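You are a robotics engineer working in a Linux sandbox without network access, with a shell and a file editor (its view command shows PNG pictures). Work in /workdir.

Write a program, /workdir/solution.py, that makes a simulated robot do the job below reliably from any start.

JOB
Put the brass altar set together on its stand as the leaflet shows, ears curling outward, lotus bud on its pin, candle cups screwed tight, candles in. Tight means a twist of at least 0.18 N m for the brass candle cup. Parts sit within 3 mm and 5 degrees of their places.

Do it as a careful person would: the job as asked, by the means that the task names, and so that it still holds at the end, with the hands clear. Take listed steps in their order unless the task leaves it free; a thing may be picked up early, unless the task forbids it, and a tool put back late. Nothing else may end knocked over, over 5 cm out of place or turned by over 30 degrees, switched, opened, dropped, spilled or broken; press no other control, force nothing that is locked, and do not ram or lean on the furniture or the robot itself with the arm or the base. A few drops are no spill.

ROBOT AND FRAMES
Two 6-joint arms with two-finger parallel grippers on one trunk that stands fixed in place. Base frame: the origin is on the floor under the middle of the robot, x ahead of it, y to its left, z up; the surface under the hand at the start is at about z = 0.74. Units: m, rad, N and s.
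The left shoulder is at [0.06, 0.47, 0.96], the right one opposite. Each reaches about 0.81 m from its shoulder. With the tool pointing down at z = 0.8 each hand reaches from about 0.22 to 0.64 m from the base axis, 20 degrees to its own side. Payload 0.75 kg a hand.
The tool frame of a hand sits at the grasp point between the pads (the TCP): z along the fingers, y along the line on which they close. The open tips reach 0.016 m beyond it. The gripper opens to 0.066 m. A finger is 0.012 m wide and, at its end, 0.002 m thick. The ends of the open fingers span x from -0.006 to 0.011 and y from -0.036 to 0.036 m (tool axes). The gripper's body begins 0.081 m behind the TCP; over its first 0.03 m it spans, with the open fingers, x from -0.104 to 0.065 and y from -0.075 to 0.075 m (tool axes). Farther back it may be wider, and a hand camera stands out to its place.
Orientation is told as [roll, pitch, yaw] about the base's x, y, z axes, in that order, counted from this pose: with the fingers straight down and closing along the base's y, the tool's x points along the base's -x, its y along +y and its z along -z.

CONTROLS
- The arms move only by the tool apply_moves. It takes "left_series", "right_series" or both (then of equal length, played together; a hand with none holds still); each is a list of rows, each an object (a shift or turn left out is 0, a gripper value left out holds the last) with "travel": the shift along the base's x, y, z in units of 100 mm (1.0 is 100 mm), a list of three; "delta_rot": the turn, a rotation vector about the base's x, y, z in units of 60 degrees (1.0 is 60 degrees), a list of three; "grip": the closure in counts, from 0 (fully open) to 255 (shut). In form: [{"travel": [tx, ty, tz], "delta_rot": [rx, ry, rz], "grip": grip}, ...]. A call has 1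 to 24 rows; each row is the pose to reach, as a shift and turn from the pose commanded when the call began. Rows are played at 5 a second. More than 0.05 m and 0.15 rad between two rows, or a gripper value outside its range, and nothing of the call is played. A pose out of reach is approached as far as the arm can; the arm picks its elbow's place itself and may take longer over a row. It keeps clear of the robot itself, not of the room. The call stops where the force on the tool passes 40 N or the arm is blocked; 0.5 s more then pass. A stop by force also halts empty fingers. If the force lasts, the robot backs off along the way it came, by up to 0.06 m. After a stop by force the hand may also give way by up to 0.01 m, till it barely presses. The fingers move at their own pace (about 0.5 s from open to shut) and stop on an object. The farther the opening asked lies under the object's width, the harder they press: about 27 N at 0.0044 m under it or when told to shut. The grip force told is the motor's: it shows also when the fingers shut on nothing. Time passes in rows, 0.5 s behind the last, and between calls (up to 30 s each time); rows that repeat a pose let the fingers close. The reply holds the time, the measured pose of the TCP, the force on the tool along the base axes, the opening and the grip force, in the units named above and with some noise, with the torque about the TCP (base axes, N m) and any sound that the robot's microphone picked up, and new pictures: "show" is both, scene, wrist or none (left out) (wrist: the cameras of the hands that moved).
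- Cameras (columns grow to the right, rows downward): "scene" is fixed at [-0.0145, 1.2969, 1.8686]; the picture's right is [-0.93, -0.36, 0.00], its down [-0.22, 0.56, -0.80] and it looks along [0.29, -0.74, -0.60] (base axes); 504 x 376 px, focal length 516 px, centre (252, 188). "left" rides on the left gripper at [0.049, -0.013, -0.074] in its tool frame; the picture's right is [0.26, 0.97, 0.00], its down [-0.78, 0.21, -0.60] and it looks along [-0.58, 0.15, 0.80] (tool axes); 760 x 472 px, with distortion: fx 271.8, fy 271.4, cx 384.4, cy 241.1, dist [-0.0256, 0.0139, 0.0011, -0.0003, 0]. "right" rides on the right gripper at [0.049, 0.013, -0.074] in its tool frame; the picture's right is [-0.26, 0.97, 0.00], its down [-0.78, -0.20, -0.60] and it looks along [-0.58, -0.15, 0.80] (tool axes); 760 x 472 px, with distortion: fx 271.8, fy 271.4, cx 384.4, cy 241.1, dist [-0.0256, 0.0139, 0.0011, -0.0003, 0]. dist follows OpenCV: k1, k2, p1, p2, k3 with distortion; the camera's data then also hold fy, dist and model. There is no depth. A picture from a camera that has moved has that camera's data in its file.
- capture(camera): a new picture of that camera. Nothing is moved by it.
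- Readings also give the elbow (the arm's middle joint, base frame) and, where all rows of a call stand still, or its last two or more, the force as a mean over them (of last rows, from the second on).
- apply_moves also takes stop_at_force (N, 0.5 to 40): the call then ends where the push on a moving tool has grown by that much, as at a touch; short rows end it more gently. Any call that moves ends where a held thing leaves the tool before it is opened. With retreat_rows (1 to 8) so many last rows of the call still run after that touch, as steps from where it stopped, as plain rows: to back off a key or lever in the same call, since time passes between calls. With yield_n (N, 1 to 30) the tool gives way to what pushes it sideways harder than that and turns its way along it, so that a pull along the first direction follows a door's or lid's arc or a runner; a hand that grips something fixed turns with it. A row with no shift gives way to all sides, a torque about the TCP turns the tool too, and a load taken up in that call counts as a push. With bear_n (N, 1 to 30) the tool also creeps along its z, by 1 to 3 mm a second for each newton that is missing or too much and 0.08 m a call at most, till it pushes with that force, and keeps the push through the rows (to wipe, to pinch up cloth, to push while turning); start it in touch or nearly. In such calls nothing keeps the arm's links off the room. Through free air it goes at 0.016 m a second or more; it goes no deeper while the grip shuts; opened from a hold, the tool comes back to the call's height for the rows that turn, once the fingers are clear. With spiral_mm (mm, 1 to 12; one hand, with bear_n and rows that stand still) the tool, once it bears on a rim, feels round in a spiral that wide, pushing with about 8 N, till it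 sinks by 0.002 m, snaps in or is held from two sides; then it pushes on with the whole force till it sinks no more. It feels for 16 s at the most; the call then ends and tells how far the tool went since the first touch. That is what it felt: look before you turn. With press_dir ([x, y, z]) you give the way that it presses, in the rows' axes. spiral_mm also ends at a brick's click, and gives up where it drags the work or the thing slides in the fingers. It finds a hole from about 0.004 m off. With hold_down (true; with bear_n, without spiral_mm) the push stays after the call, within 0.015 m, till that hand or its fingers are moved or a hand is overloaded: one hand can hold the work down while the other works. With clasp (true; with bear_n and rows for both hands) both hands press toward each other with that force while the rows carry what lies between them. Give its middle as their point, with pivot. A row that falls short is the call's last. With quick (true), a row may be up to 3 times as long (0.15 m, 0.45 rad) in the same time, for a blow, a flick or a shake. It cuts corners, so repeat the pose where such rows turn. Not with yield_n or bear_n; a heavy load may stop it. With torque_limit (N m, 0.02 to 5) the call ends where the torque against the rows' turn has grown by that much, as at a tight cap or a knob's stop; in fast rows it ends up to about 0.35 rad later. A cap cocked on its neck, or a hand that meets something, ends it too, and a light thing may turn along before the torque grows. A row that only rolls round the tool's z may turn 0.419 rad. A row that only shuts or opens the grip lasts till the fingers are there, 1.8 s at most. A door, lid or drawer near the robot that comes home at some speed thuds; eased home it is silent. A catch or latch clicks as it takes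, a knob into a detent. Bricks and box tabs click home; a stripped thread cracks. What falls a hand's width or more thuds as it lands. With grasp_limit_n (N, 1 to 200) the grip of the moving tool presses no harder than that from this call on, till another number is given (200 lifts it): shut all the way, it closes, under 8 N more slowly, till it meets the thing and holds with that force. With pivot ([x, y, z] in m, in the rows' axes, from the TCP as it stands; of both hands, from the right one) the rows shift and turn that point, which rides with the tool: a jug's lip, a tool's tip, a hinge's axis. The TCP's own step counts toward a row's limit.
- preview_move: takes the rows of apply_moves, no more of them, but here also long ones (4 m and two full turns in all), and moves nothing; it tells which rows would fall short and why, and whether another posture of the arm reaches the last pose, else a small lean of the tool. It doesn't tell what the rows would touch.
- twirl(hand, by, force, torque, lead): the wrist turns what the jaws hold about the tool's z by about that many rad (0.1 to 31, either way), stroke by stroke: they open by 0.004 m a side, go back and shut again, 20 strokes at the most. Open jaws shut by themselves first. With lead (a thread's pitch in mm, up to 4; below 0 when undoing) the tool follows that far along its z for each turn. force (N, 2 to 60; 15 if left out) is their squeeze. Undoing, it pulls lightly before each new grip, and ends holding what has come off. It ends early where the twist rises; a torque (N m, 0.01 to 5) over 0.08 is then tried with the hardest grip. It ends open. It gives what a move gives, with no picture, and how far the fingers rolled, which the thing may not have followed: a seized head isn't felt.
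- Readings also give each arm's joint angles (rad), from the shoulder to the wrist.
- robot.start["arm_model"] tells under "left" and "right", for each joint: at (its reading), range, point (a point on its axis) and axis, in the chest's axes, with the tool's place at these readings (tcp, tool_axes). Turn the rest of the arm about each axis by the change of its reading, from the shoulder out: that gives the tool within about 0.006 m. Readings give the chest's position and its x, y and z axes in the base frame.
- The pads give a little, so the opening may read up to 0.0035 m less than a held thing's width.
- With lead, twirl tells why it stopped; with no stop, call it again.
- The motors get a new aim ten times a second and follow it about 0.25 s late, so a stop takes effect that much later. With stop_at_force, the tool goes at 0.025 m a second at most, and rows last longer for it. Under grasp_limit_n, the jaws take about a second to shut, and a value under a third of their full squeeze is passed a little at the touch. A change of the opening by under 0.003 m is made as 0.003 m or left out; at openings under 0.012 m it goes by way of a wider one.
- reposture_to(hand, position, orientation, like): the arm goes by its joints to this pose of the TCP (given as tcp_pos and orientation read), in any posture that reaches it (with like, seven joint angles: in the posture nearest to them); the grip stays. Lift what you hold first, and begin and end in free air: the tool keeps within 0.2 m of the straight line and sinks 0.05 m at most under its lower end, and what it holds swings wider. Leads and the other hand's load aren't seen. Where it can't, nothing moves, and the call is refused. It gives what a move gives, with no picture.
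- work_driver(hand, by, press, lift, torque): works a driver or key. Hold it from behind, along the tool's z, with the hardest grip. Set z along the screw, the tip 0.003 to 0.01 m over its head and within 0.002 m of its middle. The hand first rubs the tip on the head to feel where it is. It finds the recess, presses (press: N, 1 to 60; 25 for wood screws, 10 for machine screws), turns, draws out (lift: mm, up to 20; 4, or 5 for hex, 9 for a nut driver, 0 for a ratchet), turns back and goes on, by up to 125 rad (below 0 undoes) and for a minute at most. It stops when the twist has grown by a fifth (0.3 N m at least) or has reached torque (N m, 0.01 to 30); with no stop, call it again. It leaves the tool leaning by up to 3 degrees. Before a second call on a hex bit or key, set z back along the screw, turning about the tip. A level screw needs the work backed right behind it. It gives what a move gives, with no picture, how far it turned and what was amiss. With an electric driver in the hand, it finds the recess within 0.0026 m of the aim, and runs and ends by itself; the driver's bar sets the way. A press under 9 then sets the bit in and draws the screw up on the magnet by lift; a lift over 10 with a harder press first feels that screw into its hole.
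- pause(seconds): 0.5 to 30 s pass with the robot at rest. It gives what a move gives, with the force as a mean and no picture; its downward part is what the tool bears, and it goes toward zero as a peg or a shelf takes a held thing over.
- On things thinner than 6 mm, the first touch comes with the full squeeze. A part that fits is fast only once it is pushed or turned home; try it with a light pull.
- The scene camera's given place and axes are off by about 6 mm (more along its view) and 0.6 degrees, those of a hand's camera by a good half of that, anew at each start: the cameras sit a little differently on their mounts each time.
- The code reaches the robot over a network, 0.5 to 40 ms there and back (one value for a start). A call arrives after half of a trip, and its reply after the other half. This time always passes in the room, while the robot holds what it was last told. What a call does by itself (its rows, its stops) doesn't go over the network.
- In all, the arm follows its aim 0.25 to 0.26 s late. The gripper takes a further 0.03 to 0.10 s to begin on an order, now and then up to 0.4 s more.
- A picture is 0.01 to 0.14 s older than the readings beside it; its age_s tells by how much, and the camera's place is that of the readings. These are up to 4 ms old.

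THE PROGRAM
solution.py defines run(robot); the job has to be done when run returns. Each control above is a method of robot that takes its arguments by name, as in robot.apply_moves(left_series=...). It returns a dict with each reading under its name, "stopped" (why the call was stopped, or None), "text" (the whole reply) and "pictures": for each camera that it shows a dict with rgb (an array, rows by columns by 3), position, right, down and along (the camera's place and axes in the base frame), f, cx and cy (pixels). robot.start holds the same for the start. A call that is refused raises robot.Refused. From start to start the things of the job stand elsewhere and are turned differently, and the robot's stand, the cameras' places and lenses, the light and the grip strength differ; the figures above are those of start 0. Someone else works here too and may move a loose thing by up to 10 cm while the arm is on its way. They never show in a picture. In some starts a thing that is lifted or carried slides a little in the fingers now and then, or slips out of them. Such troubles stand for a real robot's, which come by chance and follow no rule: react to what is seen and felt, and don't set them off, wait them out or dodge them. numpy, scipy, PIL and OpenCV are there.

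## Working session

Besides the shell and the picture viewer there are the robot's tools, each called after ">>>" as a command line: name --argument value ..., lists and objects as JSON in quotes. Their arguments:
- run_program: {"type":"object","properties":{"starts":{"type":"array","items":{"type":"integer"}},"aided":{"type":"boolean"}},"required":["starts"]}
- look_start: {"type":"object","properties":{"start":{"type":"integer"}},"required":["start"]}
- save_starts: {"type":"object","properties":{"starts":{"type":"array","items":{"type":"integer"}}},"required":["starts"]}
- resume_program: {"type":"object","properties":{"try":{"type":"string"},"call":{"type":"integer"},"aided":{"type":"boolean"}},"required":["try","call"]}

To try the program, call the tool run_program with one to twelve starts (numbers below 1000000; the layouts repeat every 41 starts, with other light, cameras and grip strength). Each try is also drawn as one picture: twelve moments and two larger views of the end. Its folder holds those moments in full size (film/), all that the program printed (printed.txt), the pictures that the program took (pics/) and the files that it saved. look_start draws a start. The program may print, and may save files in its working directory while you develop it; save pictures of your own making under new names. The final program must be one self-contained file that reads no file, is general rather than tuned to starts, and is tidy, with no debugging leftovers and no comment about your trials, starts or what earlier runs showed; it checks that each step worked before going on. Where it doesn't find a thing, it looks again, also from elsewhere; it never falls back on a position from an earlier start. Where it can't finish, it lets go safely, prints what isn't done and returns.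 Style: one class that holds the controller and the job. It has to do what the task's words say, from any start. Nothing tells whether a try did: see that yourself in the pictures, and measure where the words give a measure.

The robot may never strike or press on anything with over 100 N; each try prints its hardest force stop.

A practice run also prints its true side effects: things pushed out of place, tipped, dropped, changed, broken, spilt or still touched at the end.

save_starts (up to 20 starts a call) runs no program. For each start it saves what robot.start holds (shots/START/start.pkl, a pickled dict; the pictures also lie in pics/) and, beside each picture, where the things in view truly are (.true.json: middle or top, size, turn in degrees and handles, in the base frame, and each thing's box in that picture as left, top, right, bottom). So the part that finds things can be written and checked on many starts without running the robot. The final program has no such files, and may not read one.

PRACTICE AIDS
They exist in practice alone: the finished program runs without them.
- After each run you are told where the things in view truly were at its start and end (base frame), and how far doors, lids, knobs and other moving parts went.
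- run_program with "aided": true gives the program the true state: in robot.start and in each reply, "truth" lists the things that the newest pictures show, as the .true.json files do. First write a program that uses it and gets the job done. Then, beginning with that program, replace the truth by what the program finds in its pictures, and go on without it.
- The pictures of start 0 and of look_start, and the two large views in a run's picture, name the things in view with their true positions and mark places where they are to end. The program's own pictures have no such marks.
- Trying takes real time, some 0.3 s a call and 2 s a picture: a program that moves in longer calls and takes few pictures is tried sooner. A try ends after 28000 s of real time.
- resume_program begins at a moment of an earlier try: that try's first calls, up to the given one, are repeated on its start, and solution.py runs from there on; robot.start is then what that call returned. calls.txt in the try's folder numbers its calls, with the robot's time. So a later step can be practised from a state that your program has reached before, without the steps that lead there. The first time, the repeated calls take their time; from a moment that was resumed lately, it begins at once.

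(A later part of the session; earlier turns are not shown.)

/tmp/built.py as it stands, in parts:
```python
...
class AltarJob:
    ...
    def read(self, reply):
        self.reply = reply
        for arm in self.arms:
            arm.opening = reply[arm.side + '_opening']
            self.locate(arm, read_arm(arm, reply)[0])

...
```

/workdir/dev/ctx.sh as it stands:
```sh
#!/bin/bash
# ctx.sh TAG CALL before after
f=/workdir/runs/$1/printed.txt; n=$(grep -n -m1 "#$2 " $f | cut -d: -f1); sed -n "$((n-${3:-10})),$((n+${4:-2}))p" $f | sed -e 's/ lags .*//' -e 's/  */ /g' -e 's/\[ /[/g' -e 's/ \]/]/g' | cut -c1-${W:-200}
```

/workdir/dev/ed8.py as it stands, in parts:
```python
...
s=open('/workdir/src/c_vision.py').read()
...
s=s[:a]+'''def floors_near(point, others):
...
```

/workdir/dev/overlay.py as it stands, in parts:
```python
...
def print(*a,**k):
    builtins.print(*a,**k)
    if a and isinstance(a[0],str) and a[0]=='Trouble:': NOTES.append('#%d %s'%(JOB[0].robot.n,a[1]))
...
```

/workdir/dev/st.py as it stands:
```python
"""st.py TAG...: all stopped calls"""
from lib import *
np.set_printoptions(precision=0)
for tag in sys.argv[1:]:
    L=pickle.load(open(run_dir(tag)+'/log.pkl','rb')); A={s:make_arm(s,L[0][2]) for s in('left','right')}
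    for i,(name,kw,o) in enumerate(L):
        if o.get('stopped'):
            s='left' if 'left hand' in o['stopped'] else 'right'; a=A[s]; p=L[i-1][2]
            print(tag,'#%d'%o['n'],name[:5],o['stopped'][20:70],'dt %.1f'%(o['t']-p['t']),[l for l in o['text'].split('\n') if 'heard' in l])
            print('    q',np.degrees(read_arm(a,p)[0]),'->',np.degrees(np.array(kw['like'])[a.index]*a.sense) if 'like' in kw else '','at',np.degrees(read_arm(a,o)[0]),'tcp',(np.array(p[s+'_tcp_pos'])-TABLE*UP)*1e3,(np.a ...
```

```bash
cd /workdir/dev; cat drops.py | head -30; timeout 300 python drops.py 041 | cut -c1-220; grep -E "PICK (pot|pan)|Trouble" ../runs/041_start57/printed.txt; W=170 ./ctx.sh 041_start57 950 12 2;  W=170 ./ctx.sh 041_start57 1037 8 2
```

```text
import pickle,sys,glob,re,numpy as np,os
for d in sorted(sum([glob.glob('/workdir/runs/%s*'%a) for a in sys.argv[1:]],[])):
    if not os.path.exists(d+'/log.pkl'): continue
    L={o['n']:(n,kw,o) for n,kw,o in pickle.load(open(d+'/log.pkl','rb'))}
    last=0; pick=0; ln=''
    for line in open(d+'/printed.txt'):
        m=re.search(r'#(\d+)',line)
        if m and not line.startswith('#'): last=int(m.group(1))
        if line.startswith('PICK'): ln=line.strip()
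        if re.search(r'grip #\d+ open \S+ force [1-9]\d',line): pick=last
        m=re.match(r'Trouble: the (\w+) has slipped',line)
        if m:
            k=m.group(1); side=ln.split()[2]
            def parts(n): return [t for t in L[n][2].get('truth',[]) if k in t['name'] and not(k=='candle' and 'cup' in t['name'])] if n in L else []
            print(os.path.basename(d),ln,'grip #%d t%.1f'%(pick,L[pick][2]['t']))
            for n in range(last-2,last+2):
                if n in L:
                    tcp=np.array(L[n][2][side+'_tcp_pos'])
                    print('    #%d t+%.1f'%(n,L[n][2]['t']-L[pick][2]['t']),L[n][0],tcp,L[n][2][side+'_opening'],[(t['centre'],t['tilt']) for t in parts(n)])
            s={}
            for n in range(last+8,last+45):
                for t in parts(n): s[tuple(np.round(t['centre'],2).tolist())]=t['tilt']
            print('    later',s)
041_start57 PICK pan right at [ 654.8 -297.8] cost 0.2 tilt 30 head 31 -> seat [480.1 -81.8] grip #289 t326.7
    #291 t+1.9 apply_moves [ 0.6537 -0.2944  0.7951] 0.0571 [([0.494, 0.313, 0.747], 0), ([0.654, -0.288, 0.777], 0)]
    #292 t+2.7 apply_moves [ 0.6535 -0.2944  0.7951] 0.0571 [([0.494, 0.313, 0.747], 0), ([0.654, -0.288, 0.777], 0)]
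    #293 t+6.4 reposture_to [ 0.6136 -0.3426  0.7984] 0.0 [([0.494, 0.313, 0.747], 0), ([0.609, -0.345, 0.747], 0)]
    #294 t+7.5 apply_moves [ 0.6133 -0.3437  0.7979] 0.0158 [([0.494, 0.313, 0.747], 0), ([0.609, -0.345, 0.747], 0)]
    later {(0.49, 0.31, 0.75): 0, (0.61, -0.34, 0.75): 0}
041_start57 PICK pan right at [ 606.1 -352.9] cost 0.1 tilt 22 head -4 -> seat [480.1 -81.8] grip #368 t464.4
    #375 t+8.2 reposture_to [ 0.523  -0.1896  0.9801] 0.0571 [([0.494, 0.313, 0.747], 0), ([0.525, -0.189, 0.956], 1)]
    #376 t+9.2 reposture_to [ 0.4747 -0.074   0.9463] 0.0571 [([0.494, 0.313, 0.747], 0), ([0.477, -0.073, 0.922], 1)]
    #377 t+9.9 apply_moves [ 0.4794 -0.0784  0.9467] 0.0571 [([0.494, 0.313, 0.747], 0), ([0.481, -0.077, 0.922], 1)]
    #378 t+15.5 reposture_to [ 0.4221 -0.0069  0.9461] 0.0571 [([0.494, 0.313, 0.747], 0), ([0.424, -0.007, 0.921], 1)]
    later {(0.49, 0.31, 0.75): 0, (0.36, 0.04, 0.75): 0, (0.36, 0.05, 0.75): 0}
041_start57 PICK pot left at [285.7 395. ] cost 3.3 tilt 20 head -152 -> seat [482.4  53. ] grip #946 t1241.3
    #948 t+1.9 apply_moves [0.2786 0.4039 0.8395] 0.0518 [([0.278, 0.4, 0.806], 0)]
    #949 t+2.6 apply_moves [0.2786 0.4038 0.8405] 0.0518 [([0.278, 0.4, 0.807], 0)]
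    #950 t+8.9 reposture_to [0.3652 0.307  0.8968] 0.0 [([0.398, 0.443, 0.769], 85)]
    #951 t+10.5 apply_moves [0.3644 0.3082 0.8963] 0.0158 [([0.398, 0.437, 0.767], 80)]
    later {(0.4, 0.44, 0.77): 80}
041_start57 PICK pot left at [379.  405.2] cost 3.0 tilt 40 head -134 -> seat [482.2  53.5] grip #1032 t1398.1
    #1035 t+2.7 apply_moves [0.3832 0.4936 0.8028] 0.0208 [([0.397, 0.438, 0.796], 80)]
    #1036 t+9.4 reposture_to [0.3829 0.4261 0.8261] 0.0208 [([0.378, 0.366, 0.768], 83)]
    #1037 t+9.9 reposture_to [0.3822 0.4259 0.8263] 0.0 [([0.375, 0.364, 0.767], 80)]
    #1038 t+11.1 apply_moves [0.3826 0.426  0.8261] 0.0158 [([0.375, 0.364, 0.767], 80)]
    later {(0.38, 0.36, 0.77): 80}
041_start57 PICK pot left at [355.6 332.2] cost 3.0 tilt 40 head -133 -> seat [482.   53.4] grip #1117 t1553.3
    #1119 t+1.9 apply_moves [0.3598 0.4206 0.8045] 0.0208 [([0.374, 0.364, 0.797], 80)]
    #1120 t+2.7 apply_moves [0.3597 0.4207 0.8046] 0.0208 [([0.374, 0.364, 0.797], 80)]
    #1121 t+8.7 reposture_to [0.3319 0.3762 0.843 ] 0.0 [([0.376, 0.332, 0.767], 80)]
    #1122 t+9.8 apply_moves [0.3318 0.3762 0.8431] 0.0158 [([0.376, 0.332, 0.767], 80)]
    later {(0.38, 0.33, 0.77): 80}
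041_start57 PICK pot left at [347.7 312.2] cost 3.0 tilt 40 head -156 -> seat [482.1  53.4] grip #1199 t1705.0
    #1200 t+0.9 apply_moves [0.3863 0.3911 0.7927] 0.0221 [([0.37, 0.33, 0.767], 79)]
    #1201 t+1.8 apply_moves [0.3863 0.3885 0.8063] 0.0036 [([0.364, 0.335, 0.773], 69)]
    #1202 t+2.6 apply_moves [0.3863 0.3885 0.8064] 0.0036 [([0.364, 0.335, 0.773], 69)]
    #1203 t+8.2 reposture_to [0.3949 0.3915 0.8322] 0.0036 [([0.383, 0.346, 0.785], 49)]
    later {(0.65, 0.35, 0.78): 0}
041_start61 PICK bell right at [ 570.  -336.7] cost 1.7 tilt 30 head -22 -> seat [ 532.9 -179.3] grip #54 t85.6
    #56 t+2.1 apply_moves [ 0.5612 -0.3436  0.785 ] 0.0448 [([0.633, 0.127, 0.755], 0), ([0.565, -0.333, 0.782], 1)]
    #57 t+2.8 apply_moves [ 0.5614 -0.3436  0.7855] 0.0448 [([0.633, 0.127, 0.755], 0), ([0.565, -0.333, 0.783], 1)]
    #58 t+5.6 reposture_to [ 0.5778 -0.3219  0.8984] 0.0 [([0.633, 0.127, 0.755], 0), ([0.578, -0.333, 0.755], 0)]
    #59 t+6.7 apply_moves [ 0.5779 -0.3226  0.897 ] 0.016 [([0.633, 0.127, 0.755], 0), ([0.578, -0.333, 0.755], 0)]
    later {(0.63, 0.13, 0.76): 0, (0.58, -0.33, 0.76): 0}
041_start61 PICK cup right at [ 532.6 -179.8] cost 0.0 tilt 31 head 29 -> seat [ 534.1 -179.3] grip #780 t1008.6
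    #785 t+9.7 apply_moves [ 0.5251 -0.1881  0.9243] 0.0266 [([0.526, -0.181, 0.912], 0)]
    #786 t+11.3 apply_moves [ 0.5233 -0.1863  0.9309] 0.0272 [([0.525, -0.18, 0.915], 1)]
    #787 t+12.1 apply_moves [ 0.5231 -0.1863  0.9309] 0.027 [([0.525, -0.18, 0.915], 1)]
    #788 t+18.2 reposture_to [ 0.4965 -0.1924  0.9274] 0.0268 [([0.502, -0.181, 0.917], 8)]
    later {(0.5, -0.19, 0.93): 13, (0.51, -0.19, 0.96): 15, (0.46, -0.1, 0.89): 14, (0.4, -0.04, 0.81): 13, (0.4, -0.05, 0.8): 13, (0.41, -0.04, 0.8): 14, (0.4, -0.05, 0.79): 13, (0.4, -0.05, 0.78): 13, (0.41, -0.04, 0.7
041_start62 PICK cup right at [ 475.  -180.5] cost 0.0 tilt 30 head 36 -> seat [ 476.6 -180. ] grip #687 t839.3
    #689 t+6.5 apply_moves [ 0.4674 -0.1737  0.9305] 0.0272 [([0.48, 0.093, 0.907], 0)]
    #690 t+7.3 apply_moves [ 0.4675 -0.1737  0.9306] 0.0272 [([0.48, 0.093, 0.907], 0)]
    #691 t+9.3 reposture_to [ 0.4806 -0.1696  0.9667] 0.0 [([0.48, 0.093, 0.907], 0)]
    #692 t+10.5 apply_moves [ 0.4793 -0.1695  0.9652] 0.016 [([0.48, 0.093, 0.907], 0)]
    later {(0.48, 0.09, 0.91): 0}
041_start62 PICK bud right at [476.6 -43.1] cost 0.1 tilt 29 head 49 -> seat [474.1 -45.7] grip #1134 t1423.0
    #1134 t+0.0 apply_moves [ 0.4754 -0.034   0.9026] 0.0261 [([0.478, -0.041, 0.896], 0)]
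    #1135 t+5.0 apply_moves [ 0.476  -0.0362  0.921 ] 0.0261 [([0.479, -0.043, 0.914], 2)]
    #1136 t+7.0 apply_moves [ 0.4759 -0.0358  0.9485] 0.0 [([0.477, -0.041, 0.895], 0)]
    #1137 t+8.1 apply_moves [ 0.4759 -0.0358  0.9485] 0.016 [([0.477, -0.041, 0.895], 0)]
    later {(0.48, -0.04, 0.9): 0}
PICK pan right at [ 654.8 -297.8] cost 0.2 tilt 30 head 31 -> seat [480.1 -81.8]
Trouble: the pan has slipped
PICK pan right at [ 606.1 -352.9] cost 0.1 tilt 22 head -4 -> seat [480.1 -81.8]
Trouble: the pan has slipped
PICK pan right at [363.5  41.8] cost 0.1 tilt 23 head 58 -> seat [480.3 -81.8]
PICK pan left at [498.8 306. ] cost 0.2 tilt 12 head -22 -> seat [483.7 188.2]
PICK pot left at [285.7 395. ] cost 3.3 tilt 20 head -152 -> seat [482.4  53. ]
Trouble: the pot has slipped
PICK pot left at [379.  405.2] cost 3.0 tilt 40 head -134 -> seat [482.2  53.5]
Trouble: the pot has slipped
PICK pot left at [355.6 332.2] cost 3.0 tilt 40 head -133 -> seat [482.   53.4]
Trouble: the pot has slipped
PICK pot left at [347.7 312.2] cost 3.0 tilt 40 head -156 -> seat [482.1  53.4]
Trouble: the pot has slipped
PICK pot left at [652.5 338.1] cost 4.3 tilt 40 head 16 -> seat [480.9  52.2]
 swing #938 left q [-6 5 128 -10 66 150] miss [0.1 -0. 0. -0.1 0.2 0.3]
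 grip #939 open 65.7 force 0.1
 glide #940 z 120.6 err [-1.3 1.5 -0.7 -0.3 0.3 -0.1] F [-2.1 1. -0.5]
 look #941 pot sup 0.64 n539 sur 1.1 step [0.1 1.1 0.2 0.1 -0.2 -0.1] | stand | at [285.6 395.9 -0.1] lean 0.2 true [280. 400.] z[0. 74.] tilt 0 yaw -151.0 
 glide #942 z 92.1 err [-1.2 0.1 0.9 0.1 0.3 0.] F [0.3 0.1 1.5]
 look #943 pot sup 0.60 n631 sur 0.4 step [-0.2 0.2 0.1 0.1 -0. -0.1] | stand | at [285.4 396.2 -0.1] lean 0.2 true [280. 400.] z[0. 74.] tilt 0 yaw -151.0 
 glide #944 z 75.9 err [-0.7 0.2 -0.7 -0.1 0.1 -0.2] F [0.9 0.2 1.]
 glide #945 z 68.9 err [0. -0.7 0.4 -0. 0. -0.2] F [1.1 0.8 2.1]
 grip #946 open 51.8 force 29.0
 glide #947 z 84.4 err [-1. 0.9 -0.6 -0.1 0.4 -0.2] F [-0.1 0.7 -9.3]
 glide #948 z 99.9 err [-1.6 0.6 -2.1 -0.2 0.4 -0.3] F [-1.4 1.2 -8.4]
 look #949 pot sup 0.59 n690 sur 0.4 step [-0.3 -0.7 -0.2 -0.5 0.1 -0.1] | stand | at [283.3 395.8 29.7] lean 0.9 true [278. 400.] z[29. 104.] tilt 0 yaw -152.0 
 !! #950 stopped (left hand): the held thing left the tool; the commanded pose is now the measured one []
Trouble: the pot has slipped
 grip #951 open 15.8 force 0.0
 look #1029 pot sup 0.57 n720 sur 0.8 step [0.2 0.5 -0.1 0.1 -0.1 -0.2] | stand | at [379.4 406.1 20.5] lean 79.7 true [398. 437.] z[-7. 61.] tilt 80 yaw 137.0 
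 glide #1030 z 38.4 err [-0.4 1.2 -0.2 -0.1 0.2 -0.1] F [1.2 -0.3 1.4]
 glide #1031 z 32.6 err [-0.1 0.5 -0.2 -0. -0.2 -0.] F [0.8 0.6 0.8]
 grip #1032 open 20.8 force 29.5
 glide #1033 z 46.7 err [-1.1 0.8 0.1 0.2 0.6 0.2] F [4.3 1. -8.]
 glide #1034 z 62.2 err [-1.6 0.4 -1.6 0.3 0.8 0.6] F [2.7 1.1 -9.1]
 look #1035 pot sup 0.51 n629 sur 0.7 step [-0.1 0.4 -1. 0.6 0.2 0.] | stand | at [378.4 406.8 49.] lean 79.7 true [397. 438.] z[21. 91.] tilt 80 yaw 137.0 
 swing #1036 left q [0 24 109 -13 69 -33] miss [0. 0.6 0.1 0.2 -0. -0.5]
 !! #1037 stopped (left hand): the held thing left the tool; the commanded pose is now the measured one []
Trouble: the pot has slipped
 grip #1038 open 15.8 force 0.0
```

```bash
cd /workdir/dev && W=190 ./ctx.sh 041_start61 787 30 26; python st.py 041_start61 | cut -c1-220
```

```text
 look #758 cup sup 0.66 n160 sur 2.0 step [0.9 0.6 -0.7 1.2 -2.1 -0.] | stand 0.72 4.7 | at [530.9 -180.2 155.4] lean 0.4 true [526. -178.] z[154. 188.] tilt 0 yaw -27.0 
 glide #759 z 192.2 err [-3.1 -1. -8.5 -0.2 0.9 0.1] F [-9. -4.4 -17.8]
 glide #760 z 192.2 err [-3.9 -0.1 -5.8 -0.4 1.2 -0.] F [-2. -1. -23.1]
 glide #761 z 192.2 err [-2.6 0.2 -5.5 -0.7 0.6 0.2] F [-2.1 -0.5 -21.6]
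 glide #762 z 183.7 err [-0.5 -1.9 -0.3 -0.1 -0.1 0.4] F [-5.8 -1.4 5.6]
 glide #763 z 180.7 err [-0.4 -1.8 2.9 -0. -0.1 -0.3] F [-15.4 -9. -1.8]
 glide #764 z 177.7 err [-0.4 -1.9 5.7 -0. -0.1 0.1] F [-8.3 -5.3 8.6]
 glide #765 z 174.7 err [0.5 -1.3 7.9 0.3 -0.4 0.] F [-9.2 -4.9 10.1]
 look #766 cup sup 0.67 n160 sur 1.3 step [-0.3 -0.3 0.1 -0. -0.2 0.] | stand 0.72 3.4 | at [533.6 -179.3 154.1] lean 0.5 true [529. -178.] z[154. 188.] tilt 0 yaw -28.0 
 glide #767 z 182.1 err [-0.3 -0.1 0.1 -0. 0.1 -0.1] F [-2.6 -1.9 1.7]
 grip #768 open 42.7 force 0.0
 glide #769 z 205.0 err [0.5 -0.4 -0.9 -0. 0. -0.1] F [5.7 2.5 -1.9]
 glide #770 z 232.5 err [-0.4 -0.7 -0.7 0. 0. -0.4] F [4.9 2.5 0.4]
 look #771 cup sup 0.68 n183 sur 0.7 step [-0.7 -0.3 1. -0.2 -0.3 0.1] | stand 0.74 1.3 | at [532.6 -179.8 155.1] lean 0.6 true [529. -178.] z[154. 188.] tilt 0 yaw -28.0 
CK #771 t=997 rss 560 
PICK cup right at [532.6 -179.8] cost 0.0 tilt 31 head 29 -> seat [534.1 -179.3]
 swing #772 right q [31 15 93 2 42 5] miss [0. 0.1 -0. 0. 0.1 -0.]
 grip #773 open 46.6 force 0.0
 glide #774 z 225.7 err [-0. -0.4 0.3 -0.1 0.1 0.1] F [-2.6 -2.4 0.1]
 look #775 cup sup 0.68 n168 sur 0.5 step [0.2 -0.1 -0.3 -0. -0.1 0.2] | stand 0.72 1.7 | at [532.8 -179.9 154.8] lean 0.7 true [529. -178.] z[154. 188.] tilt 0 yaw -28.0 
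 glide #776 z 199.3 err [-1.3 1.1 -0.5 -0.1 0.3 0.3] F [-3.4 -1.8 0.3]
 look #777 cup sup 0.67 n198 sur 0.9 step [-0.1 -0.1 -0.5 -0. 0. -0.4] | stand 0.72 0.8 | at [532.7 -179.9 154.5] lean 0.6 true [529. -178.] z[154. 188.] tilt 0 yaw -28.0 
 glide #778 z 184.1 err [-1.1 0.3 0.1 -0.2 0.1 0.3] F [-3.9 -1.4 0.6]
 glide #779 z 177.7 err [-0.3 0.8 -0.1 0.3 -0.2 0.1] F [-3.4 -2.1 0.2]
 grip #780 open 26.5 force 33.2
 glide #782 z 222.6 err [-12.1 -0.8 -41.4 -2.9 4.7 0.6] F [1.2 4.1 -28.]
 look #783 cup sup 0.68 n153 sur 1.8 step [1.3 1.1 -1.5 2.6 -4.4 -0.] | stand 0.32 2.4 | at [520.5 -181. 156.6] lean 0.4 true [517. -179.] z[156. 190.] tilt 0 yaw -27.0 bad stand:0.32 pan:0.
 swing #784 right q [31 24 81 3 51 4] miss [0.2 -1.7 -1.1 -0.1 -0. 0.1]
 look #785 cup sup 0.66 n158 sur 5.0 step [0.7 0.5 -2.9 1.5 -2.8 0.1] | stand 0.64 4.7 | at [531.4 -180.3 156.] lean 0.1 true [526. -181.] z[155. 189.] tilt 0 yaw -27.0 
 glide #786 z 198.3 err [-4.1 0.4 -8.3 -0.5 0.7 0.1] F [-3.9 -0.2 -24.1]
 look #787 cup sup 0.65 n165 sur 6.3 step [0.4 0.2 -3.8 0.1 -1. -0.] | stand 0.67 1.6 | at [529.6 -179.6 162.1] lean 0.9 true [525. -180.] z[158. 192.] tilt 1 yaw -27.0 
Trouble: the cup has slipped
 !! #788 stopped (right hand): the arm was blocked; the commanded pose is now the measured one []
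 swing #788 right q [49 21 102 -2 37 15] miss [15.9 2.3 6.6 1.3 -1.9 2.3]
 swing #789 right q [31 26 80 2 53 5] miss [0.5 -0.3 -0.8 0.4 0.1 -0.3]
Trouble: the right arm has met something
 swing #790 right q [35 26 82 3 52 4] miss [4.9 -0.1 0.1 0.6 -0. -0.7]
 !! #791 stopped (right hand): the force on the tool passed its limit at 40 N (the readings are from after the stop); the commanded pose is now the measured one []
 swing #791 right q [40 33 83 4 44 1] miss [9.5 5.7 0.4 1.7 -4.5 -0.6]
 swing #792 right q [30 26 82 2 52 4] miss [-0.1 -1.1 0.4 -0.8 0.1 0.7]
Trouble: the right arm has met something
 swing #793 right q [35 27 82 3 51 3] miss [4.8 0.1 -0.3 0.6 0.5 0.4]
 !! #794 stopped (right hand): the force on the tool passed its limit at 51 N (the readings are from after the stop); the commanded pose is now the measured one []
 swing #794 right q [40 33 83 4 43 0] miss [9.3 4.2 0.6 1.6 -2.3 1.]
 swing #795 right q [30 27 82 3 51 2] miss [0.1 0.7 0.2 -0.4 -0. -0.1]
Trouble: the right arm has met something
 swing #796 right q [30 25 80 3 54 2] miss [-0. 0.6 0.9 -0.3 0.1 0.1]
 swing #797 right q [40 32 81 4 45 0] miss [-1. 0.4 -0. -0.5 -0.2 0.7]
 swing #798 right q [49 40 83 5 36 -1] miss [-0.6 0.1 -0. 0. -0. -0.2]
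 glide #799 z 55.7 err [4. 2. 5.1 0.6 -0.5 0.] F [-3.7 -3.3 0.9]
 glide #800 z 52.7 err [3. -1.6 1.1 0.4 -0.4 -0.5] F [-0.5 0. 0.8]
 glide #801 z 44.7 err [4.6 1. 4.8 0.8 -0.6 -0.5] F [-2.8 -3.4 -0.3]
 glide #802 z 41.7 err [2.6 -1.2 1.2 0.1 -0.2 -0.1] F [-0.3 0.1 -0.6]
 glide #803 z 33.7 err [1.8 -2.6 -0.3 -0.1 0.2 -0.7] F [-2.1 -2.1 0.1]
 glide #804 z 30.7 err [2.9 -0.3 1.6 0.2 -0.2 -0.1] F [-2.8 -4.1 -0.1]
 glide #805 z 27.7 err [3.1 -1.3 1. 0.3 -0.3 -0.5] F [1.2 0.2 0.1]
 glide #806 z 24.7 err [4.7 0.9 3.8 0.4 -0.5 -0.3] F [-2.6 -3.3 0.2]
041_start61 #58 repos : the held thing left the tool; the commanded pose dt 2.8 []
    q [ 21.  37.  95. -36.  34.  77.] -> [ 23.  25.  86. -28.  48.  64.] at [ 23.  28.  87. -29.  47.  64.] tcp [ 561. -344.   45.] [ 578. -322.  158.] F [ 0. -0.  1.] op 0
041_start61 #788 repos : the arm was blocked; the commanded pose is now t dt 6.1 []
    q [31. 26. 80.  2. 53.  5.] -> [ 49.  18. 102.  -2.  36.  15.] at [33. 18. 95. -3. 39. 13.] tcp [ 523. -186.  191.] [ 496. -192.  187.] F [ 6.  4. -8.] op 27
041_start61 #791 repos : the force on the tool passed its limit at 40 N ( dt 1.1 []
    q [30. 26. 82.  2. 52.  4.] -> [40. 32. 82.  4. 43.  1.] at [30. 27. 82.  2. 48.  2.] tcp [ 523. -194.  184.] [ 532. -190.  175.] F [12.  8. -1.] op 26
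041_start61 #794 repos : the force on the tool passed its limit at 51 N ( dt 1.2 []
    q [30. 27. 82.  3. 51.  2.] -> [40. 32. 83.  5. 43. -0.] at [31. 29. 82.  2. 45. -1.] tcp [ 522. -190.  176.] [ 536. -183.  161.] F [13.  7. -3.] op 20
```

```bash
cd /workdir/dev && grep -n "THREADED\b.*=\|ROD_TOP.*=" ../src/*.py | head; cat > seatlog.py <<'EOF'
"""seatlog.py kind runs: the looks from the end of each lowering on"""
import sys,glob,re,os
k=sys.argv[1]
for d in sorted(sum([glob.glob('/workdir/runs/%s*'%a) for a in sys.argv[2:]],[])):
    txt=open(d+'/printed.txt').read()
    for m in re.finditer(r'PICK %s .*?-> seat \[(.*?)\]\n(.*?)(?=CK #|Trouble)'%k,txt,re.S):
        looks=re.findall(r'look #(\d+) %s .*?at \[(.*?)\] lean (\S+) (?:true \[.*?\] z\[\s*(\S+))?'%k,m[2]); s=list(map(float,m[1].split()))
        def f(l):
            p=list(map(float,l[1].split())); return '%.1f/%s'%(p[2],l[3].strip('.'))
        p=list(map(float,looks[-1][1].split()))
        print(os.path.basename(d)[2:].replace('_start',':'),'#'+looks[-1][0],' '.join(map(f,looks[5:])),'xy %.1f'%((p[0]-s[0])**2+(p[1]-s[1])**2)**.5,'lean',looks[-1][2])
EOF
python seatlog.py cup 040 041; echo; python seatlog.py bud 040 041
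```

```text
../src/b_shapes.py:19:ROD_SPAN, ROD_TOP, FOOT_TOP, PLATE_TOP = 135, 161, 36, 38.8
../src/b_shapes.py:23:THREADED = ('bell', 'vase', 'pan', 'neck')
../src/b_shapes.py:94:        + [lathe([(2.9, FOOT_TOP), (2.9, ROD_TOP)], x, count=16) for x in rods],
0:124 #503 156.7/152 183.1/179 182.9/183 168.6/168 154.0/154 154.5/154 xy 0.8 lean 0.3
0:124 #653 155.2/150 155.6/150 xy 0.9 lean 0.7
0:124 #684 154.4/150 155.1/150 xy 2.4 lean 0.7
0:124 #715 154.1/150 154.6/150 xy 1.1 lean 0.8
0:124 #746 154.0/150 154.9/150 xy 1.6 lean 0.3
0:124 #775 154.5/150 155.3/150 xy 1.6 lean 0.9
0:124 #813 152.2/150 154.1/150 xy 0.8 lean 1.7
0:133 #668 154.1/154 154.5/154 xy 0.8 lean 0.8
0:133 #698 153.8/154 154.4/154 xy 0.9 lean 0.5
0:133 #854 153.8/154 154.1/154 xy 0.5 lean 0.4
1:57 #652 153.5/154 153.6/154 xy 0.8 lean 0.4
1:57 #806 154.1/154 154.9/154 xy 0.9 lean 0.5
1:57 #839 154.5/150 154.1/150 xy 0.9 lean 0.2
1:58 #485 154.8/0 154.1/0 xy 0.9 lean 0.2
1:58 #638 153.7/154 153.5/154 xy 0.3 lean 0.3
1:59 #479 155.0/0 154.8/0 xy 1.3 lean 0.4
1:59 #510 153.7/0 154.3/0 xy 0.9 lean 0.7
1:59 #678 153.6/154 154.9/154 xy 1.7 lean 0.1
1:59 #709 153.5/154 154.1/154 xy 0.4 lean 0.4
1:60 #521 154.0/0 154.8/0 xy 1.1 lean 0.6
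1:60 #550 153.8/0 154.4/0 xy 0.9 lean 0.3
1:60 #681 153.4/154 153.7/154 xy 0.4 lean 0.7
1:61 #542 153.9/154 153.9/154 xy 0.6 lean 0.4
1:61 #741 153.9/154 155.2/154 xy 1.5 lean 0.4
1:61 #771 154.1/154 155.1/154 xy 2.0 lean 0.6
1:61 #787  xy 4.5 lean 0.9
1:61 #912 153.9/154 155.1/154 xy 0.9 lean 0.3
1:61 #945 154.6/152 154.6/154 xy 0.3 lean 0.5
1:62 #486 154.0/154 153.8/154 xy 0.4 lean 0.3
1:62 #678 154.5/150 155.7/150 xy 1.2 lean 0.4
1:62 #690  xy 9.5 lean 0.3
1:64 #475 154.3/0 154.9/0 xy 1.3 lean 0.5
1:64 #505 153.1/0 154.6/0 xy 1.2 lean 0.6
1:64 #536 154.3/0 155.1/0 xy 1.4 lean 0.5
1:64 #567 154.6/0 154.8/0 xy 1.5 lean 0.3
1:64 #598 153.6/0 154.2/0 xy 0.6 lean 0.8
1:64 #742 154.4/151 154.1/154 xy 0.0 lean 0.3
1:65 #483 155.0/153 154.9/154 xy 1.6 lean 0.2
1:65 #513 153.7/154 154.0/154 xy 0.7 lean 0.2
1:65 #671 153.4/154 153.3/154 xy 0.9 lean 0.8

0:124 #1180 136.7/137 135.7/137 xy 2.3 lean 0.1Traceback (most recent call last):
  File "/workdir/dev/seatlog.py", line 10, in <module>
    p=list(map(float,looks[-1][1].split()))
                     ~~~~~^^^^
IndexError: list index out of range
```

```bash
cd /workdir/dev && sed -i 's/^        def f(l):/        if not looks: continue\n        def f(l):/' seatlog.py; for k in bud lid pot ear candle; do echo $k; python seatlog.py $k 040 041 | awk '{printf "%s | ", $0} END {print ""}' | sed 's/ lean / /g; s/ xy / /g'; done; W=170 ./ctx.sh 041_start62 1125 14 2;  W=170 ./ctx.sh 041_start57 377 8 3
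```

```text
bud
0:124 #1180 136.7/137 135.7/137 2.3 0.1 | 1:57 #1576 137.0/137 135.7/137 2.7 1.0 | 1:58 #1035 136.0/137 135.2/137 3.6 1.3 | 1:59 #1022 136.6/137 134.7/137 1.7 0.9 | 1:60 #1106 136.0/137 133.3/137 1.0 5.3 | 1:61 #1432 136.2/137 134.4/137 1.7 1.5 | 1:62 #1026 136.3/137 134.3/137 3.7 1.8 | 1:62 #1059 136.8/137 134.3/137 4.5 2.4 | 1:62 #1091 137.1/137 134.0/137 5.1 4.9 | 1:62 #1124 136.6/137 135.2/137 3.7 1.1 | 1:62 #1130  3.2 2.7 | 1:64 #1230 137.1/137 134.7/137 1.8 2.5 | 1:65 #1139 137.1/137 135.0/137 2.3 1.9 | 
lid
0:124 #1140 98.5/97 98.4/97 1.1 0.7 | 1:57 #1535 101.8/98 127.3/123 124.5/123 112.4/111 97.9/97 98.5/97 1.1 0.2 | 1:58 #990 99.2/96 97.7/97 2.0 0.7 | 1:59 #984 96.8/97 96.6/97 0.9 0.2 | 1:60 #1069 98.1/97 98.2/97 0.1 0.6 | 1:61 #1396 97.4/97 97.8/97 1.2 0.4 | 1:62 #992 98.0/97 99.7/97 1.1 1.5 | 1:64 #1195 97.9/97 99.4/97 0.6 0.4 | 1:65 #1096 97.5/97 97.6/97 0.6 1.3 | 
pot
0:124 #958 30.0/30 30.0/30 1.3 0.5 | 0:133 #1027  282.1 3.9 | 1:57 #949  396.4 0.9 | 1:57 #1035  368.2 79.7 | 1:57 #1120  307.5 80.0 | 1:57 #1202  290.6 79.8 | 1:57 #1297 29.9/30 29.7/30 1.5 0.3 | 1:58 #801 29.5/30 29.8/30 1.8 0.4 | 1:59 #845 30.2/30 30.4/30 0.5 0.1 | 1:60 #856 30.1/30 30.8/30 1.1 0.4 | 1:61 #1090 30.1/30 29.6/30 2.5 0.5 | 1:62 #874 29.6/30 29.9/30 1.6 0.3 | 1:64 #973 29.8/30 30.1/30 0.7 0.2 | 1:65 #849 29.7/30 29.9/30 1.8 0.4 | 
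ear
0:124 #1000 92.8/77 93.9/76 2.0 1.1 | 0:124 #1101 107.4/92 123.4/108 126.6/111 118.0/103 92.3/77 92.2/76 1.8 1.3 | 1:57 #1391 91.4/77 91.3/76 2.3 0.9 | 1:57 #1471 93.3/77 91.6/76 1.6 2.0 | 1:58 #851 92.6/77 91.2/76 2.5 1.5 | 1:58 #949 92.5/77 93.0/77 1.0 1.0 | 1:59 #902 92.1/76 92.2/76 1.8 1.7 | 1:59 #944 91.9/77 92.6/76 0.4 1.6 | 1:60 #944 92.4/77 92.3/76 1.6 1.2 | 1:60 #1030 92.6/77 92.5/76 0.9 2.0 | 1:61 #1240 106.8/91 125.3/110 127.2/112 117.7/102 106.7/91 126.2/111 127.4/112 113.7/98 106.8/92 126.6/112 126.3/111 115.8/101 106.7/92 127.2/112 127.2/112 116.7/102 90.7/76 91.3/76 4.0 1.0 | 1:61 #1359 107.6/91 125.1/109 125.7/109 116.5/100 92.9/77 92.9/77 0.5 1.0 | 1:62 #915 91.5/75 92.7/76 1.1 1.4 | 1:62 #958 92.5/77 94.4/77 2.0 2.0 | 1:64 #1113 106.8/91 125.1/110 127.2/112 117.3/102 106.5/91 128.2/113 127.7/112 116.4/101 107.1/92 128.3/113 127.6/112 117.7/102 107.3/92 125.8/110 127.6/112 117.7/102 90.9/75 91.7/76 3.5 2.3 | 1:64 #1155 92.9/77 94.4/76 2.3 2.2 | 1:65 #941 91.7/77 91.9/76 0.6 1.8 | 1:65 #1057 92.6/77 92.6/77 0.3 1.2 | 
candle
0:124 #1219 165.2/166 165.7/166 1.1 0.8 | 0:124 #1263 166.4/166 166.9/166 2.8 1.1 | 1:57 #1622 165.9/166 165.6/166 2.9 1.7 | 1:57 #1663 166.2/166 166.2/166 1.5 1.8 | 1:58 #1080 165.7/166 165.7/166 2.5 2.2 | 1:58 #1124 165.9/166 166.1/166 2.4 1.3 | 1:59 #1065 165.9/166 165.2/166 2.4 1.8 | 1:59 #1108 165.4/166 165.4/166 2.5 2.2 | 1:60 #1147 165.8/166 165.1/166 3.5 1.8 | 1:60 #1193 165.6/166 165.5/166 2.7 1.6 | 1:61 #1469 166.6/166 167.1/166 2.4 1.2 | 1:61 #1513 165.2/166 165.2/166 1.9 0.8 | 1:62 #1225 165.7/166 165.3/166 3.1 1.7 | 1:62 #1272 166.1/166 166.0/166 3.7 0.6 | 1:64 #1268 163.6/166 164.6/166 1.1 0.9 | 1:64 #1310 166.0/166 165.9/166 2.8 3.6 | 1:65 #1186 166.2/166 165.6/166 1.4 0.5 | 1:65 #1229 166.5/166 166.8/166 1.5 0.2 |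 
 glide #1113 z 164.6 err [0.4 0.4 0.3 0.4 0.1 -0.2] F [0. 0.4 0.8]
 glide #1114 z 161.6 err [0.1 -0.4 -1.5 -0.3 -0.1 0.6] F [-0.9 -0.9 1.8]
 glide #1115 z 158.6 err [0.4 0.4 1.5 0. -0.1 -0.] F [-0.1 0. 0.9]
 glide #1116 z 155.6 err [0.9 0.8 4.5 0.2 -0.2 -0.1] F [-0.8 -1.6 3.5]
 glide #1117 z 152.6 err [1.7 1.5 7.1 0.5 -0.5 -0.1] F [-1.9 -1.7 6.5]
 glide #1118 z 149.6 err [2.8 2.3 10.1 1.1 -0.8 -0.1] F [-2.7 -2.1 10.8]
 look #1119 bud sup 0.62 n60 sur 0.7 step [-0. -0.1 0.2 0.4 -0.5 0.] | stand 0.74 0.3 | at [476.9 -43.6 136.6] lean 0.7 true [479. -40.] z[137. 174.] tilt 0 yaw 17.0 
 glide #1120 z 159.7 err [0.1 -0.1 0.2 0. -0. -0.] F [-0.8 -0.8 2.5]
 grip #1121 open 42.1 force 0.1
 glide #1122 z 180.6 err [-0.2 0.1 -0.6 -0.1 0.2 0.1] F [4.3 4.2 -1.]
 glide #1123 z 205.6 err [0.5 -0.1 -0.6 -0.1 0.1 0.1] F [3.7 3.1 -0.6]
 look #1124 bud sup 0.54 n64 sur 1.1 step [-0.4 0.6 -1.6 -1.5 1.1 -0.5] | stand 0.75 0.5 | at [476.6 -43.1 135.2] lean 1.1 true [478. -41.] z[137. 174.] tilt 0 yaw 17.0 
CK #1124 t=1410 rss 560 
PICK bud right at [476.6 -43.1] cost 0.1 tilt 29 head 49 -> seat [474.1 -45.7]
 swing #1125 right q [46 26 79 2 44 -4] miss [0.1 -0. -0.1 0.2 0.2 -0.2]
 grip #1126 open 42.1 force 0.0
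 glide #1127 z 208.6 err [-0.3 -1. -1.2 -0.3 0.1 0.] F [5. 6. -0.2]
 glide #369 z 37.8 err [0.9 0.4 0.2 0.2 -0.1 -0.1] F [2.8 0.8 -4.6]
 glide #370 z 53.3 err [-0.8 -0.5 -1.2 -0. 0.1 -0.2] F [1.9 0.1 -5.2]
 look #371 pan sup 0.60 n410 sur 0.3 step [0.2 -0. -0.2 -0.2 -0. -0.1] | stand | at [605.4 -353.6 30.2] lean 0.4 true [608. -346.] z[30. 45.] tilt 0 yaw -98.0 
 swing #372 right q [15 31 85 -6 41 17] miss [-0. -0. 0.2 -0.1 -0.2 0.2]
 swing #373 right q [16 23 84 -1 50 6] miss [-0.1 0.1 0.1 0.2 0.4 0.1]
 swing #374 right q [17 14 83 4 59 -4] miss [0. 0.2 -0.1 0. 0.2 -0.2]
 swing #375 right q [30 22 78 4 57 -4] miss [-0.5 -0.1 -0.3 -0.1 -0.2 -0.3]
 swing #376 right q [42 30 72 4 55 -3] miss [-0.4 0. -0.1 -0. 0. 0.1]
 look #377 pan sup 0.62 n416 sur 8.2 step [-1.1 -0.7 -4.7 -0.8 1. 0.] | stand 0.68 0.8 | at [481.7 -84. 180.2] lean 0.1 true [481. -77.] z[174. 190.] tilt 1 yaw -52.0 
Trouble: the pan has slipped
 swing #378 right q [51 33 66 3 57 -3] miss [-0.4 -0.1 0.1 0.1 -0.5 0.]
 swing #379 right q [59 45 75 3 37 -2] miss [0.1 -0. 0.3 -0.2 -0.4 -0.]
```

```bash
cd /workdir && cat src/e_estimate.py; sed -n 15,30p src/b_shapes.py; sed -n 86,112p src/b_shapes.py
```

```text
# ---------------------------------------------------------------- the job

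def place_of(member):
    """The pose in the base frame of a member whose own pose is told in its parent's frame."""
    return member.local if member.parent is None else place_of(member.parent) @ member.local


def tumbled(thing):
    return thing.kind != 'ear' and place_of(thing)[2, 2] < 0.8


def ways_down(thing):
    """The poses, but for their place, in which a thing may be set down on the table."""
    return np.concatenate([rests(thing.kind)[::3]] + [poises(thing.kind, thing.shape)] * int(tumbled(thing)))


def cost_of(way):
    return way.cost


def doubt(across, up=0.1, lean=0.1, yaw=0.1):
    """Standard deviations of a pose, from mm and degrees."""
    return np.array([across * MM, across * MM, up * MM, lean * DEG, lean * DEG, yaw * DEG])


def leeway(thing, doubts):
    """A root of the covariance that doubts about a thing's pose make; a held thing turns about the pads."""
    held = thing.parent is not None and thing.parent.kind == 'arm'
    return lever((thing.local[:3, 3] - PAD * MM) * held) * doubts


class AltarJob:
    """Keeps a joint estimate of the arms' errors and the parts' poses, and assembles the set with it."""

    def __init__(self, robot):
        self.robot, self.shapes, self.reply = robot, make_shapes(), robot.start
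        self.grasps = {kind: make_grasps(kind) for kind in ORDER}
        self.members, self.things, self.spread = [], [], np.zeros((0, 0))
        self.arms = [self.enrol_arm(side) for side in ('left', 'right')]
        self.stand = self.enrol_thing('stand', upright(0.52, 0, TABLE, np.pi / 2), doubt(30, yaw=6))
        self.stand.done = True
        trunk = [lathe([(95, 0), (95, 260)], *arm.shoulder[:2] / MM) for arm in self.arms]
        self.fixtures = [(make_shape(trunk + [block([(186, 650, 0), (186, 650, 104)])]), upright(0, 0, TABLE))]
        self.surveys, self.setbacks, self.fallen, self.suspects = 0, 0, set(), []
        self.read(robot.start)

    # ------------------------------------------------------------ the estimate

    def enrol(self, doubts, **fields):
        first = len(self.spread)
        self.spread = block_diag(self.spread, np.diag(doubts ** 2))
        self.members.append(Record(slot=slice(first, len(self.spread)), **fields))
        return self.members[-1]

    def enrol_arm(self, side):
        start = self.robot.start
        arm = self.enrol(ARM_DOUBT, kind='arm', parent=None, errors=np.zeros(len(ARM_DOUBT)),
                         **vars(make_arm(side, start)))
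        self.load(arm, None)
        arm.q, pose = read_arm(arm, start)
        arm.aim = arm.q
        arm.camera = self.enrol(doubt(3, 3, 0.25, 0.25), kind='camera', parent=arm,
                                local=inv(pose) @ camera_pose(start['pictures'][side]))
        return arm

    def enrol_thing(self, kind, pose, doubts):
        self.things.append(self.enrol(doubts, kind=kind, shape=self.shapes[kind], parent=None, local=pose, done=False,
                                      twist=0.0))
        return self.things[-1]

    def restate(self, thing, pose, doubts, parent=None):
        """Forgets what was known of a thing's pose; the doubts are told in its parent's axes."""
        thing.parent, thing.local = parent, pose if parent is None else inv(place_of(parent)) @ pose
        self.spread[thing.slot], self.spread[:, thing.slot] = 0, 0
        self.loosen(thing, doubts)

    def locate(self, arm, q):
        """Takes new joint readings; the part of the arm's error that no model explains fades with the distance."""
        kept = np.exp(-norm(q - arm.q))
        slack = np.arange(len(self.spread))[arm.slot][SLACK]
        self.spread[slack] *= kept
        self.spread[:, slack] *= kept
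        self.spread[slack, slack] += (1 - kept ** 2) * ARM_DOUBT[SLACK] ** 2
        arm.errors[SLACK] *= kept
        arm.q, arm.local = q, true_pose(arm, q)
        changed = np.array([true_pose(arm, q, errors) for errors in arm.errors + 1e-5 * np.eye(len(arm.errors))])
        arm.slopes = gap(changed, arm.local).T / 1e-5

    def motion(self, member, point):
        """The step of a member about a point, in base axes, for a unit step of each unknown."""
        slopes = np.zeros((6, len(self.spread)))
        while member is not None:
            pose = place_of(member)
            own = member.slopes if member.kind == 'arm' else np.kron(np.eye(2), (pose @ inv(member.local))[:3, :3])
            slopes[:, member.slot], member = lever(point - pose[:3, 3]) @ own, member.parent
        return slopes

    def correct(self, link, spread, step, information):
        """Kalman update with a fitted step of the six combinations of unknowns in `link`."""
        gain = self.spread @ link.T
        change = gain @ np.linalg.solve(spread, step)
        self.spread -= gain @ np.linalg.solve(np.eye(6) + information @ spread, information) @ gain.T
        for member in self.members:
            if member.kind == 'arm':
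                member.errors += change[member.slot]
                member.local = true_pose(member, member.q)
            else:
                member.local = nudged(member.local, change[member.slot])

    def take_view(self, arm):
        """The arm's newest picture, without the fingers' part of it."""
        view = make_view(self.reply['pictures'][arm.side])
        view.arm, view.q, view.opening = arm, arm.q, arm.opening
        self.mask_fingers(view)
        return view

    def mask_fingers(self, view):
        view.pose = place_of(view.arm.camera)
        covered = silhouette(view, [solid * MM for solid in finger_solids(view.opening)], view.arm.local)
        view.free = cv2.erode(1 - covered, np.ones((7, 7)), borderValue=0).astype(np.float32)

    def scenery(self, without=()):
        return [(thing.shape, place_of(thing)) for thing in self.things if thing not in without]

    def loosen(self, thing, doubts):
        self.spread[thing.slot, thing.slot] += leeway(thing, doubts) @ leeway(thing, doubts).T

    def measure(self, view, thing, slack=0.0, tries=1):
        """Fits one thing in a view, within the estimate's doubts and any slack beyond them."""
        view.pose, pose = place_of(view.arm.camera), place_of(thing)
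        link = self.motion(thing, pose[:3, 3]) - self.motion(view.arm.camera, pose[:3, 3])
        distance, own = norm(pose[:3, 3] - view.pose[:3, 3]), link[:, thing.slot] @ leeway(thing, slack)
        error = np.repeat([0.1 * MM + distance / 1000, 0.2 * MM / thing.shape.radius], 3)
        spread = link @ self.spread @ link.T + np.diag(error ** 2) + own @ own.T
        return Record(link=link, spread=spread, **vars(fit(view, thing.shape, pose, spread, self.scenery([thing]), tries)))

    def observe(self, view, thing, least=0.35, slack=None):
        """Corrects the estimate by one thing if enough of its edges show; with slack, the thing may have moved."""
        found = self.measure(view, thing)
        if slack is not None:
            moved = self.measure(view, thing, slack, 4)
            if moved.support > max(found.support + 0.08, 0.35) and moved.count > 0.6 * found.count:
                self.loosen(thing, slack)
                found = moved
        found.taken = found.support > least and found.surprise < 6
        if found.taken:
            self.correct(found.link, found.spread, found.step, found.information)
            view.pose = place_of(view.arm.camera)
        return found

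    def calibrate_camera(self, arm, views):
        """Finds the camera's place on the hand from the open fingers, which stand still in its pictures."""
        still = np.percentile([view.rgb for view in views], 80, axis=0)
        view = make_view(dict(self.robot.start['pictures'][arm.side], rgb=still))
        view.foreground = np.clip((110 - still[..., 1]) / 60, 0, 1).astype(np.float32)
        fingers = make_shape(finger_solids(views[0].opening)[:4], rim_only=True)
        view.arm = arm
        return self.observe(view, self.enrol(doubt(0.1), kind='fingers', shape=fingers, parent=arm, local=frame()))
    'bud': ([[(10.5, 0), (10.7, 1.8), (9.1, 4.3)],
             [(9.1, 4.3), (12.4, 9), (14.2, 15.8), (12.8, 24), (6, 32.2), (1.4, 37)]], []),
    'candle': ([[(6.5, 0), (6.5, 57.4), (3, 63)]], []),
}
ROD_SPAN, ROD_TOP, FOOT_TOP, PLATE_TOP = 135, 161, 36, 38.8
SOCKET_SPAN, SOCKET_TOP, POT_TOP, EAR_PEG = 48.6, 62, 74, 14.5
SLOTS, CANDLE_HOLES, CANDLE_SEAT, HOLDER_TOP = (4, 68), (-38, -82), 4, 20
LEAFLET_SPAN, BORE_MOUTH = 210, 4.5
THREADED = ('bell', 'vase', 'pan', 'neck')
EAR_OUTER = [(-5.3, 0), (-3.6, 11.6), (2.5, 23.6), (12, 32.9), (22, 38.9)]
EAR_INNER = [(5.4, 0), (7.4, 12.1), (12.6, 23.8), (18.5, 29.3), (23.8, 34.5)]
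SIGNS = list(itertools.product((-1, 1), repeat=2))


def ring(radius, z, x=0, y=0, count=28):
    angles = np.arange(count) * 2 * np.pi / count
        marks = [ring(radius, pieces[-1][-1][1]) for radius in circles] + [ring(BORE_MOUTH, 0)] * (kind in THREADED)
        shapes[kind] = make_shape([lathe(piece, count=36) for piece in pieces], marks)
    rods = (-ROD_SPAN, ROD_SPAN)
    shapes['stand'] = make_shape(
        [block([(183.8 - inset, 63.9 - inset, z, 1.5)
                for inset, z in ((0.9, 7.7), (0, 9.7), (0, 22.2), (0.4, 23.7), (1.5, 24.8), (3, 25.2))]),
         block([(50.7, 38, 25.2), (50.7, 38, 28.5)]), block([(46, 32, 28.5), (46, 32, PLATE_TOP)])]
        + [lathe([(34, 25.2), (34, 29.7), (26.2, FOOT_TOP)], x, count=40) for x in rods]
        + [lathe([(2.9, FOOT_TOP), (2.9, ROD_TOP)], x, count=16) for x in rods],
        [ring(5.6, PLATE_TOP, 28 * i, 16 * j, 16) for i, j in SIGNS])
    shapes['holder'] = make_shape([block([(100, 22, 0), (100, 22, 20)])], [oblong(4.3, 6.3, 20, x) for x in SLOTS])
    shapes['pot'] = make_shape(
        [block([(40, 26, 47), (40, 26, POT_TOP)]), block([(35.2, 22, 25.8, 3.6), (41.5, 28, 37.6, 5.8), (42, 27.9, 48.1, 5.8)])]
        + [block([(41, 0.7, 71), (41, 0.7, 73.8)], 0, 26.5 * i) for i in (-1, 1)]
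        + [block([(9.8, 10.7, 45), (9.8, 10.7, SOCKET_TOP)], 47 * i) for i in (-1, 1)]
        + [lathe(piece, 28 * i, 16 * j, 12) for i, j in SIGNS
           for piece in ([(3.6, 0), (4.4, 9.6)], [(4.4, 9.6), (6.6, 21.5), (7.3, 25.8)])],
        [oblong(36.1, 21.7, POT_TOP)] + [oblong(4.5, 6.4, SOCKET_TOP, SOCKET_SPAN * i) for i in (-1, 1)])
    shapes['lid'] = make_shape(
        [block([(35.2, 19.8, 0), (35.2, 19.8, 6.5)]),
         block([(39.5, 26.6, 6, 5.2), (39.5, 26.6, 11.1, 5.2), (33.8, 21.3, 20, 4.5), (22.4, 14.5, 27, 5.3), (9.5, 9.5, 30.4, 2)]),
         lathe([(10.7, 27), (10.7, 39.4)]), lathe([(2.6, 39.4), (2.6, 48.5), (2, 50.3)], count=12)])
    shapes['ear'] = make_shape(
        [block([(3, 4.9, -EAR_PEG), (3.8, 6, -11.9), (3.8, 6, 0)]), prism(ring(4.8, 0, 25.9, 38.4, 16)[:, :2], 8)]
        + [prism(EAR_OUTER[i:i + 2] + EAR_INNER[i:i + 2], 7.7) for i in range(4)])
    return shapes
```

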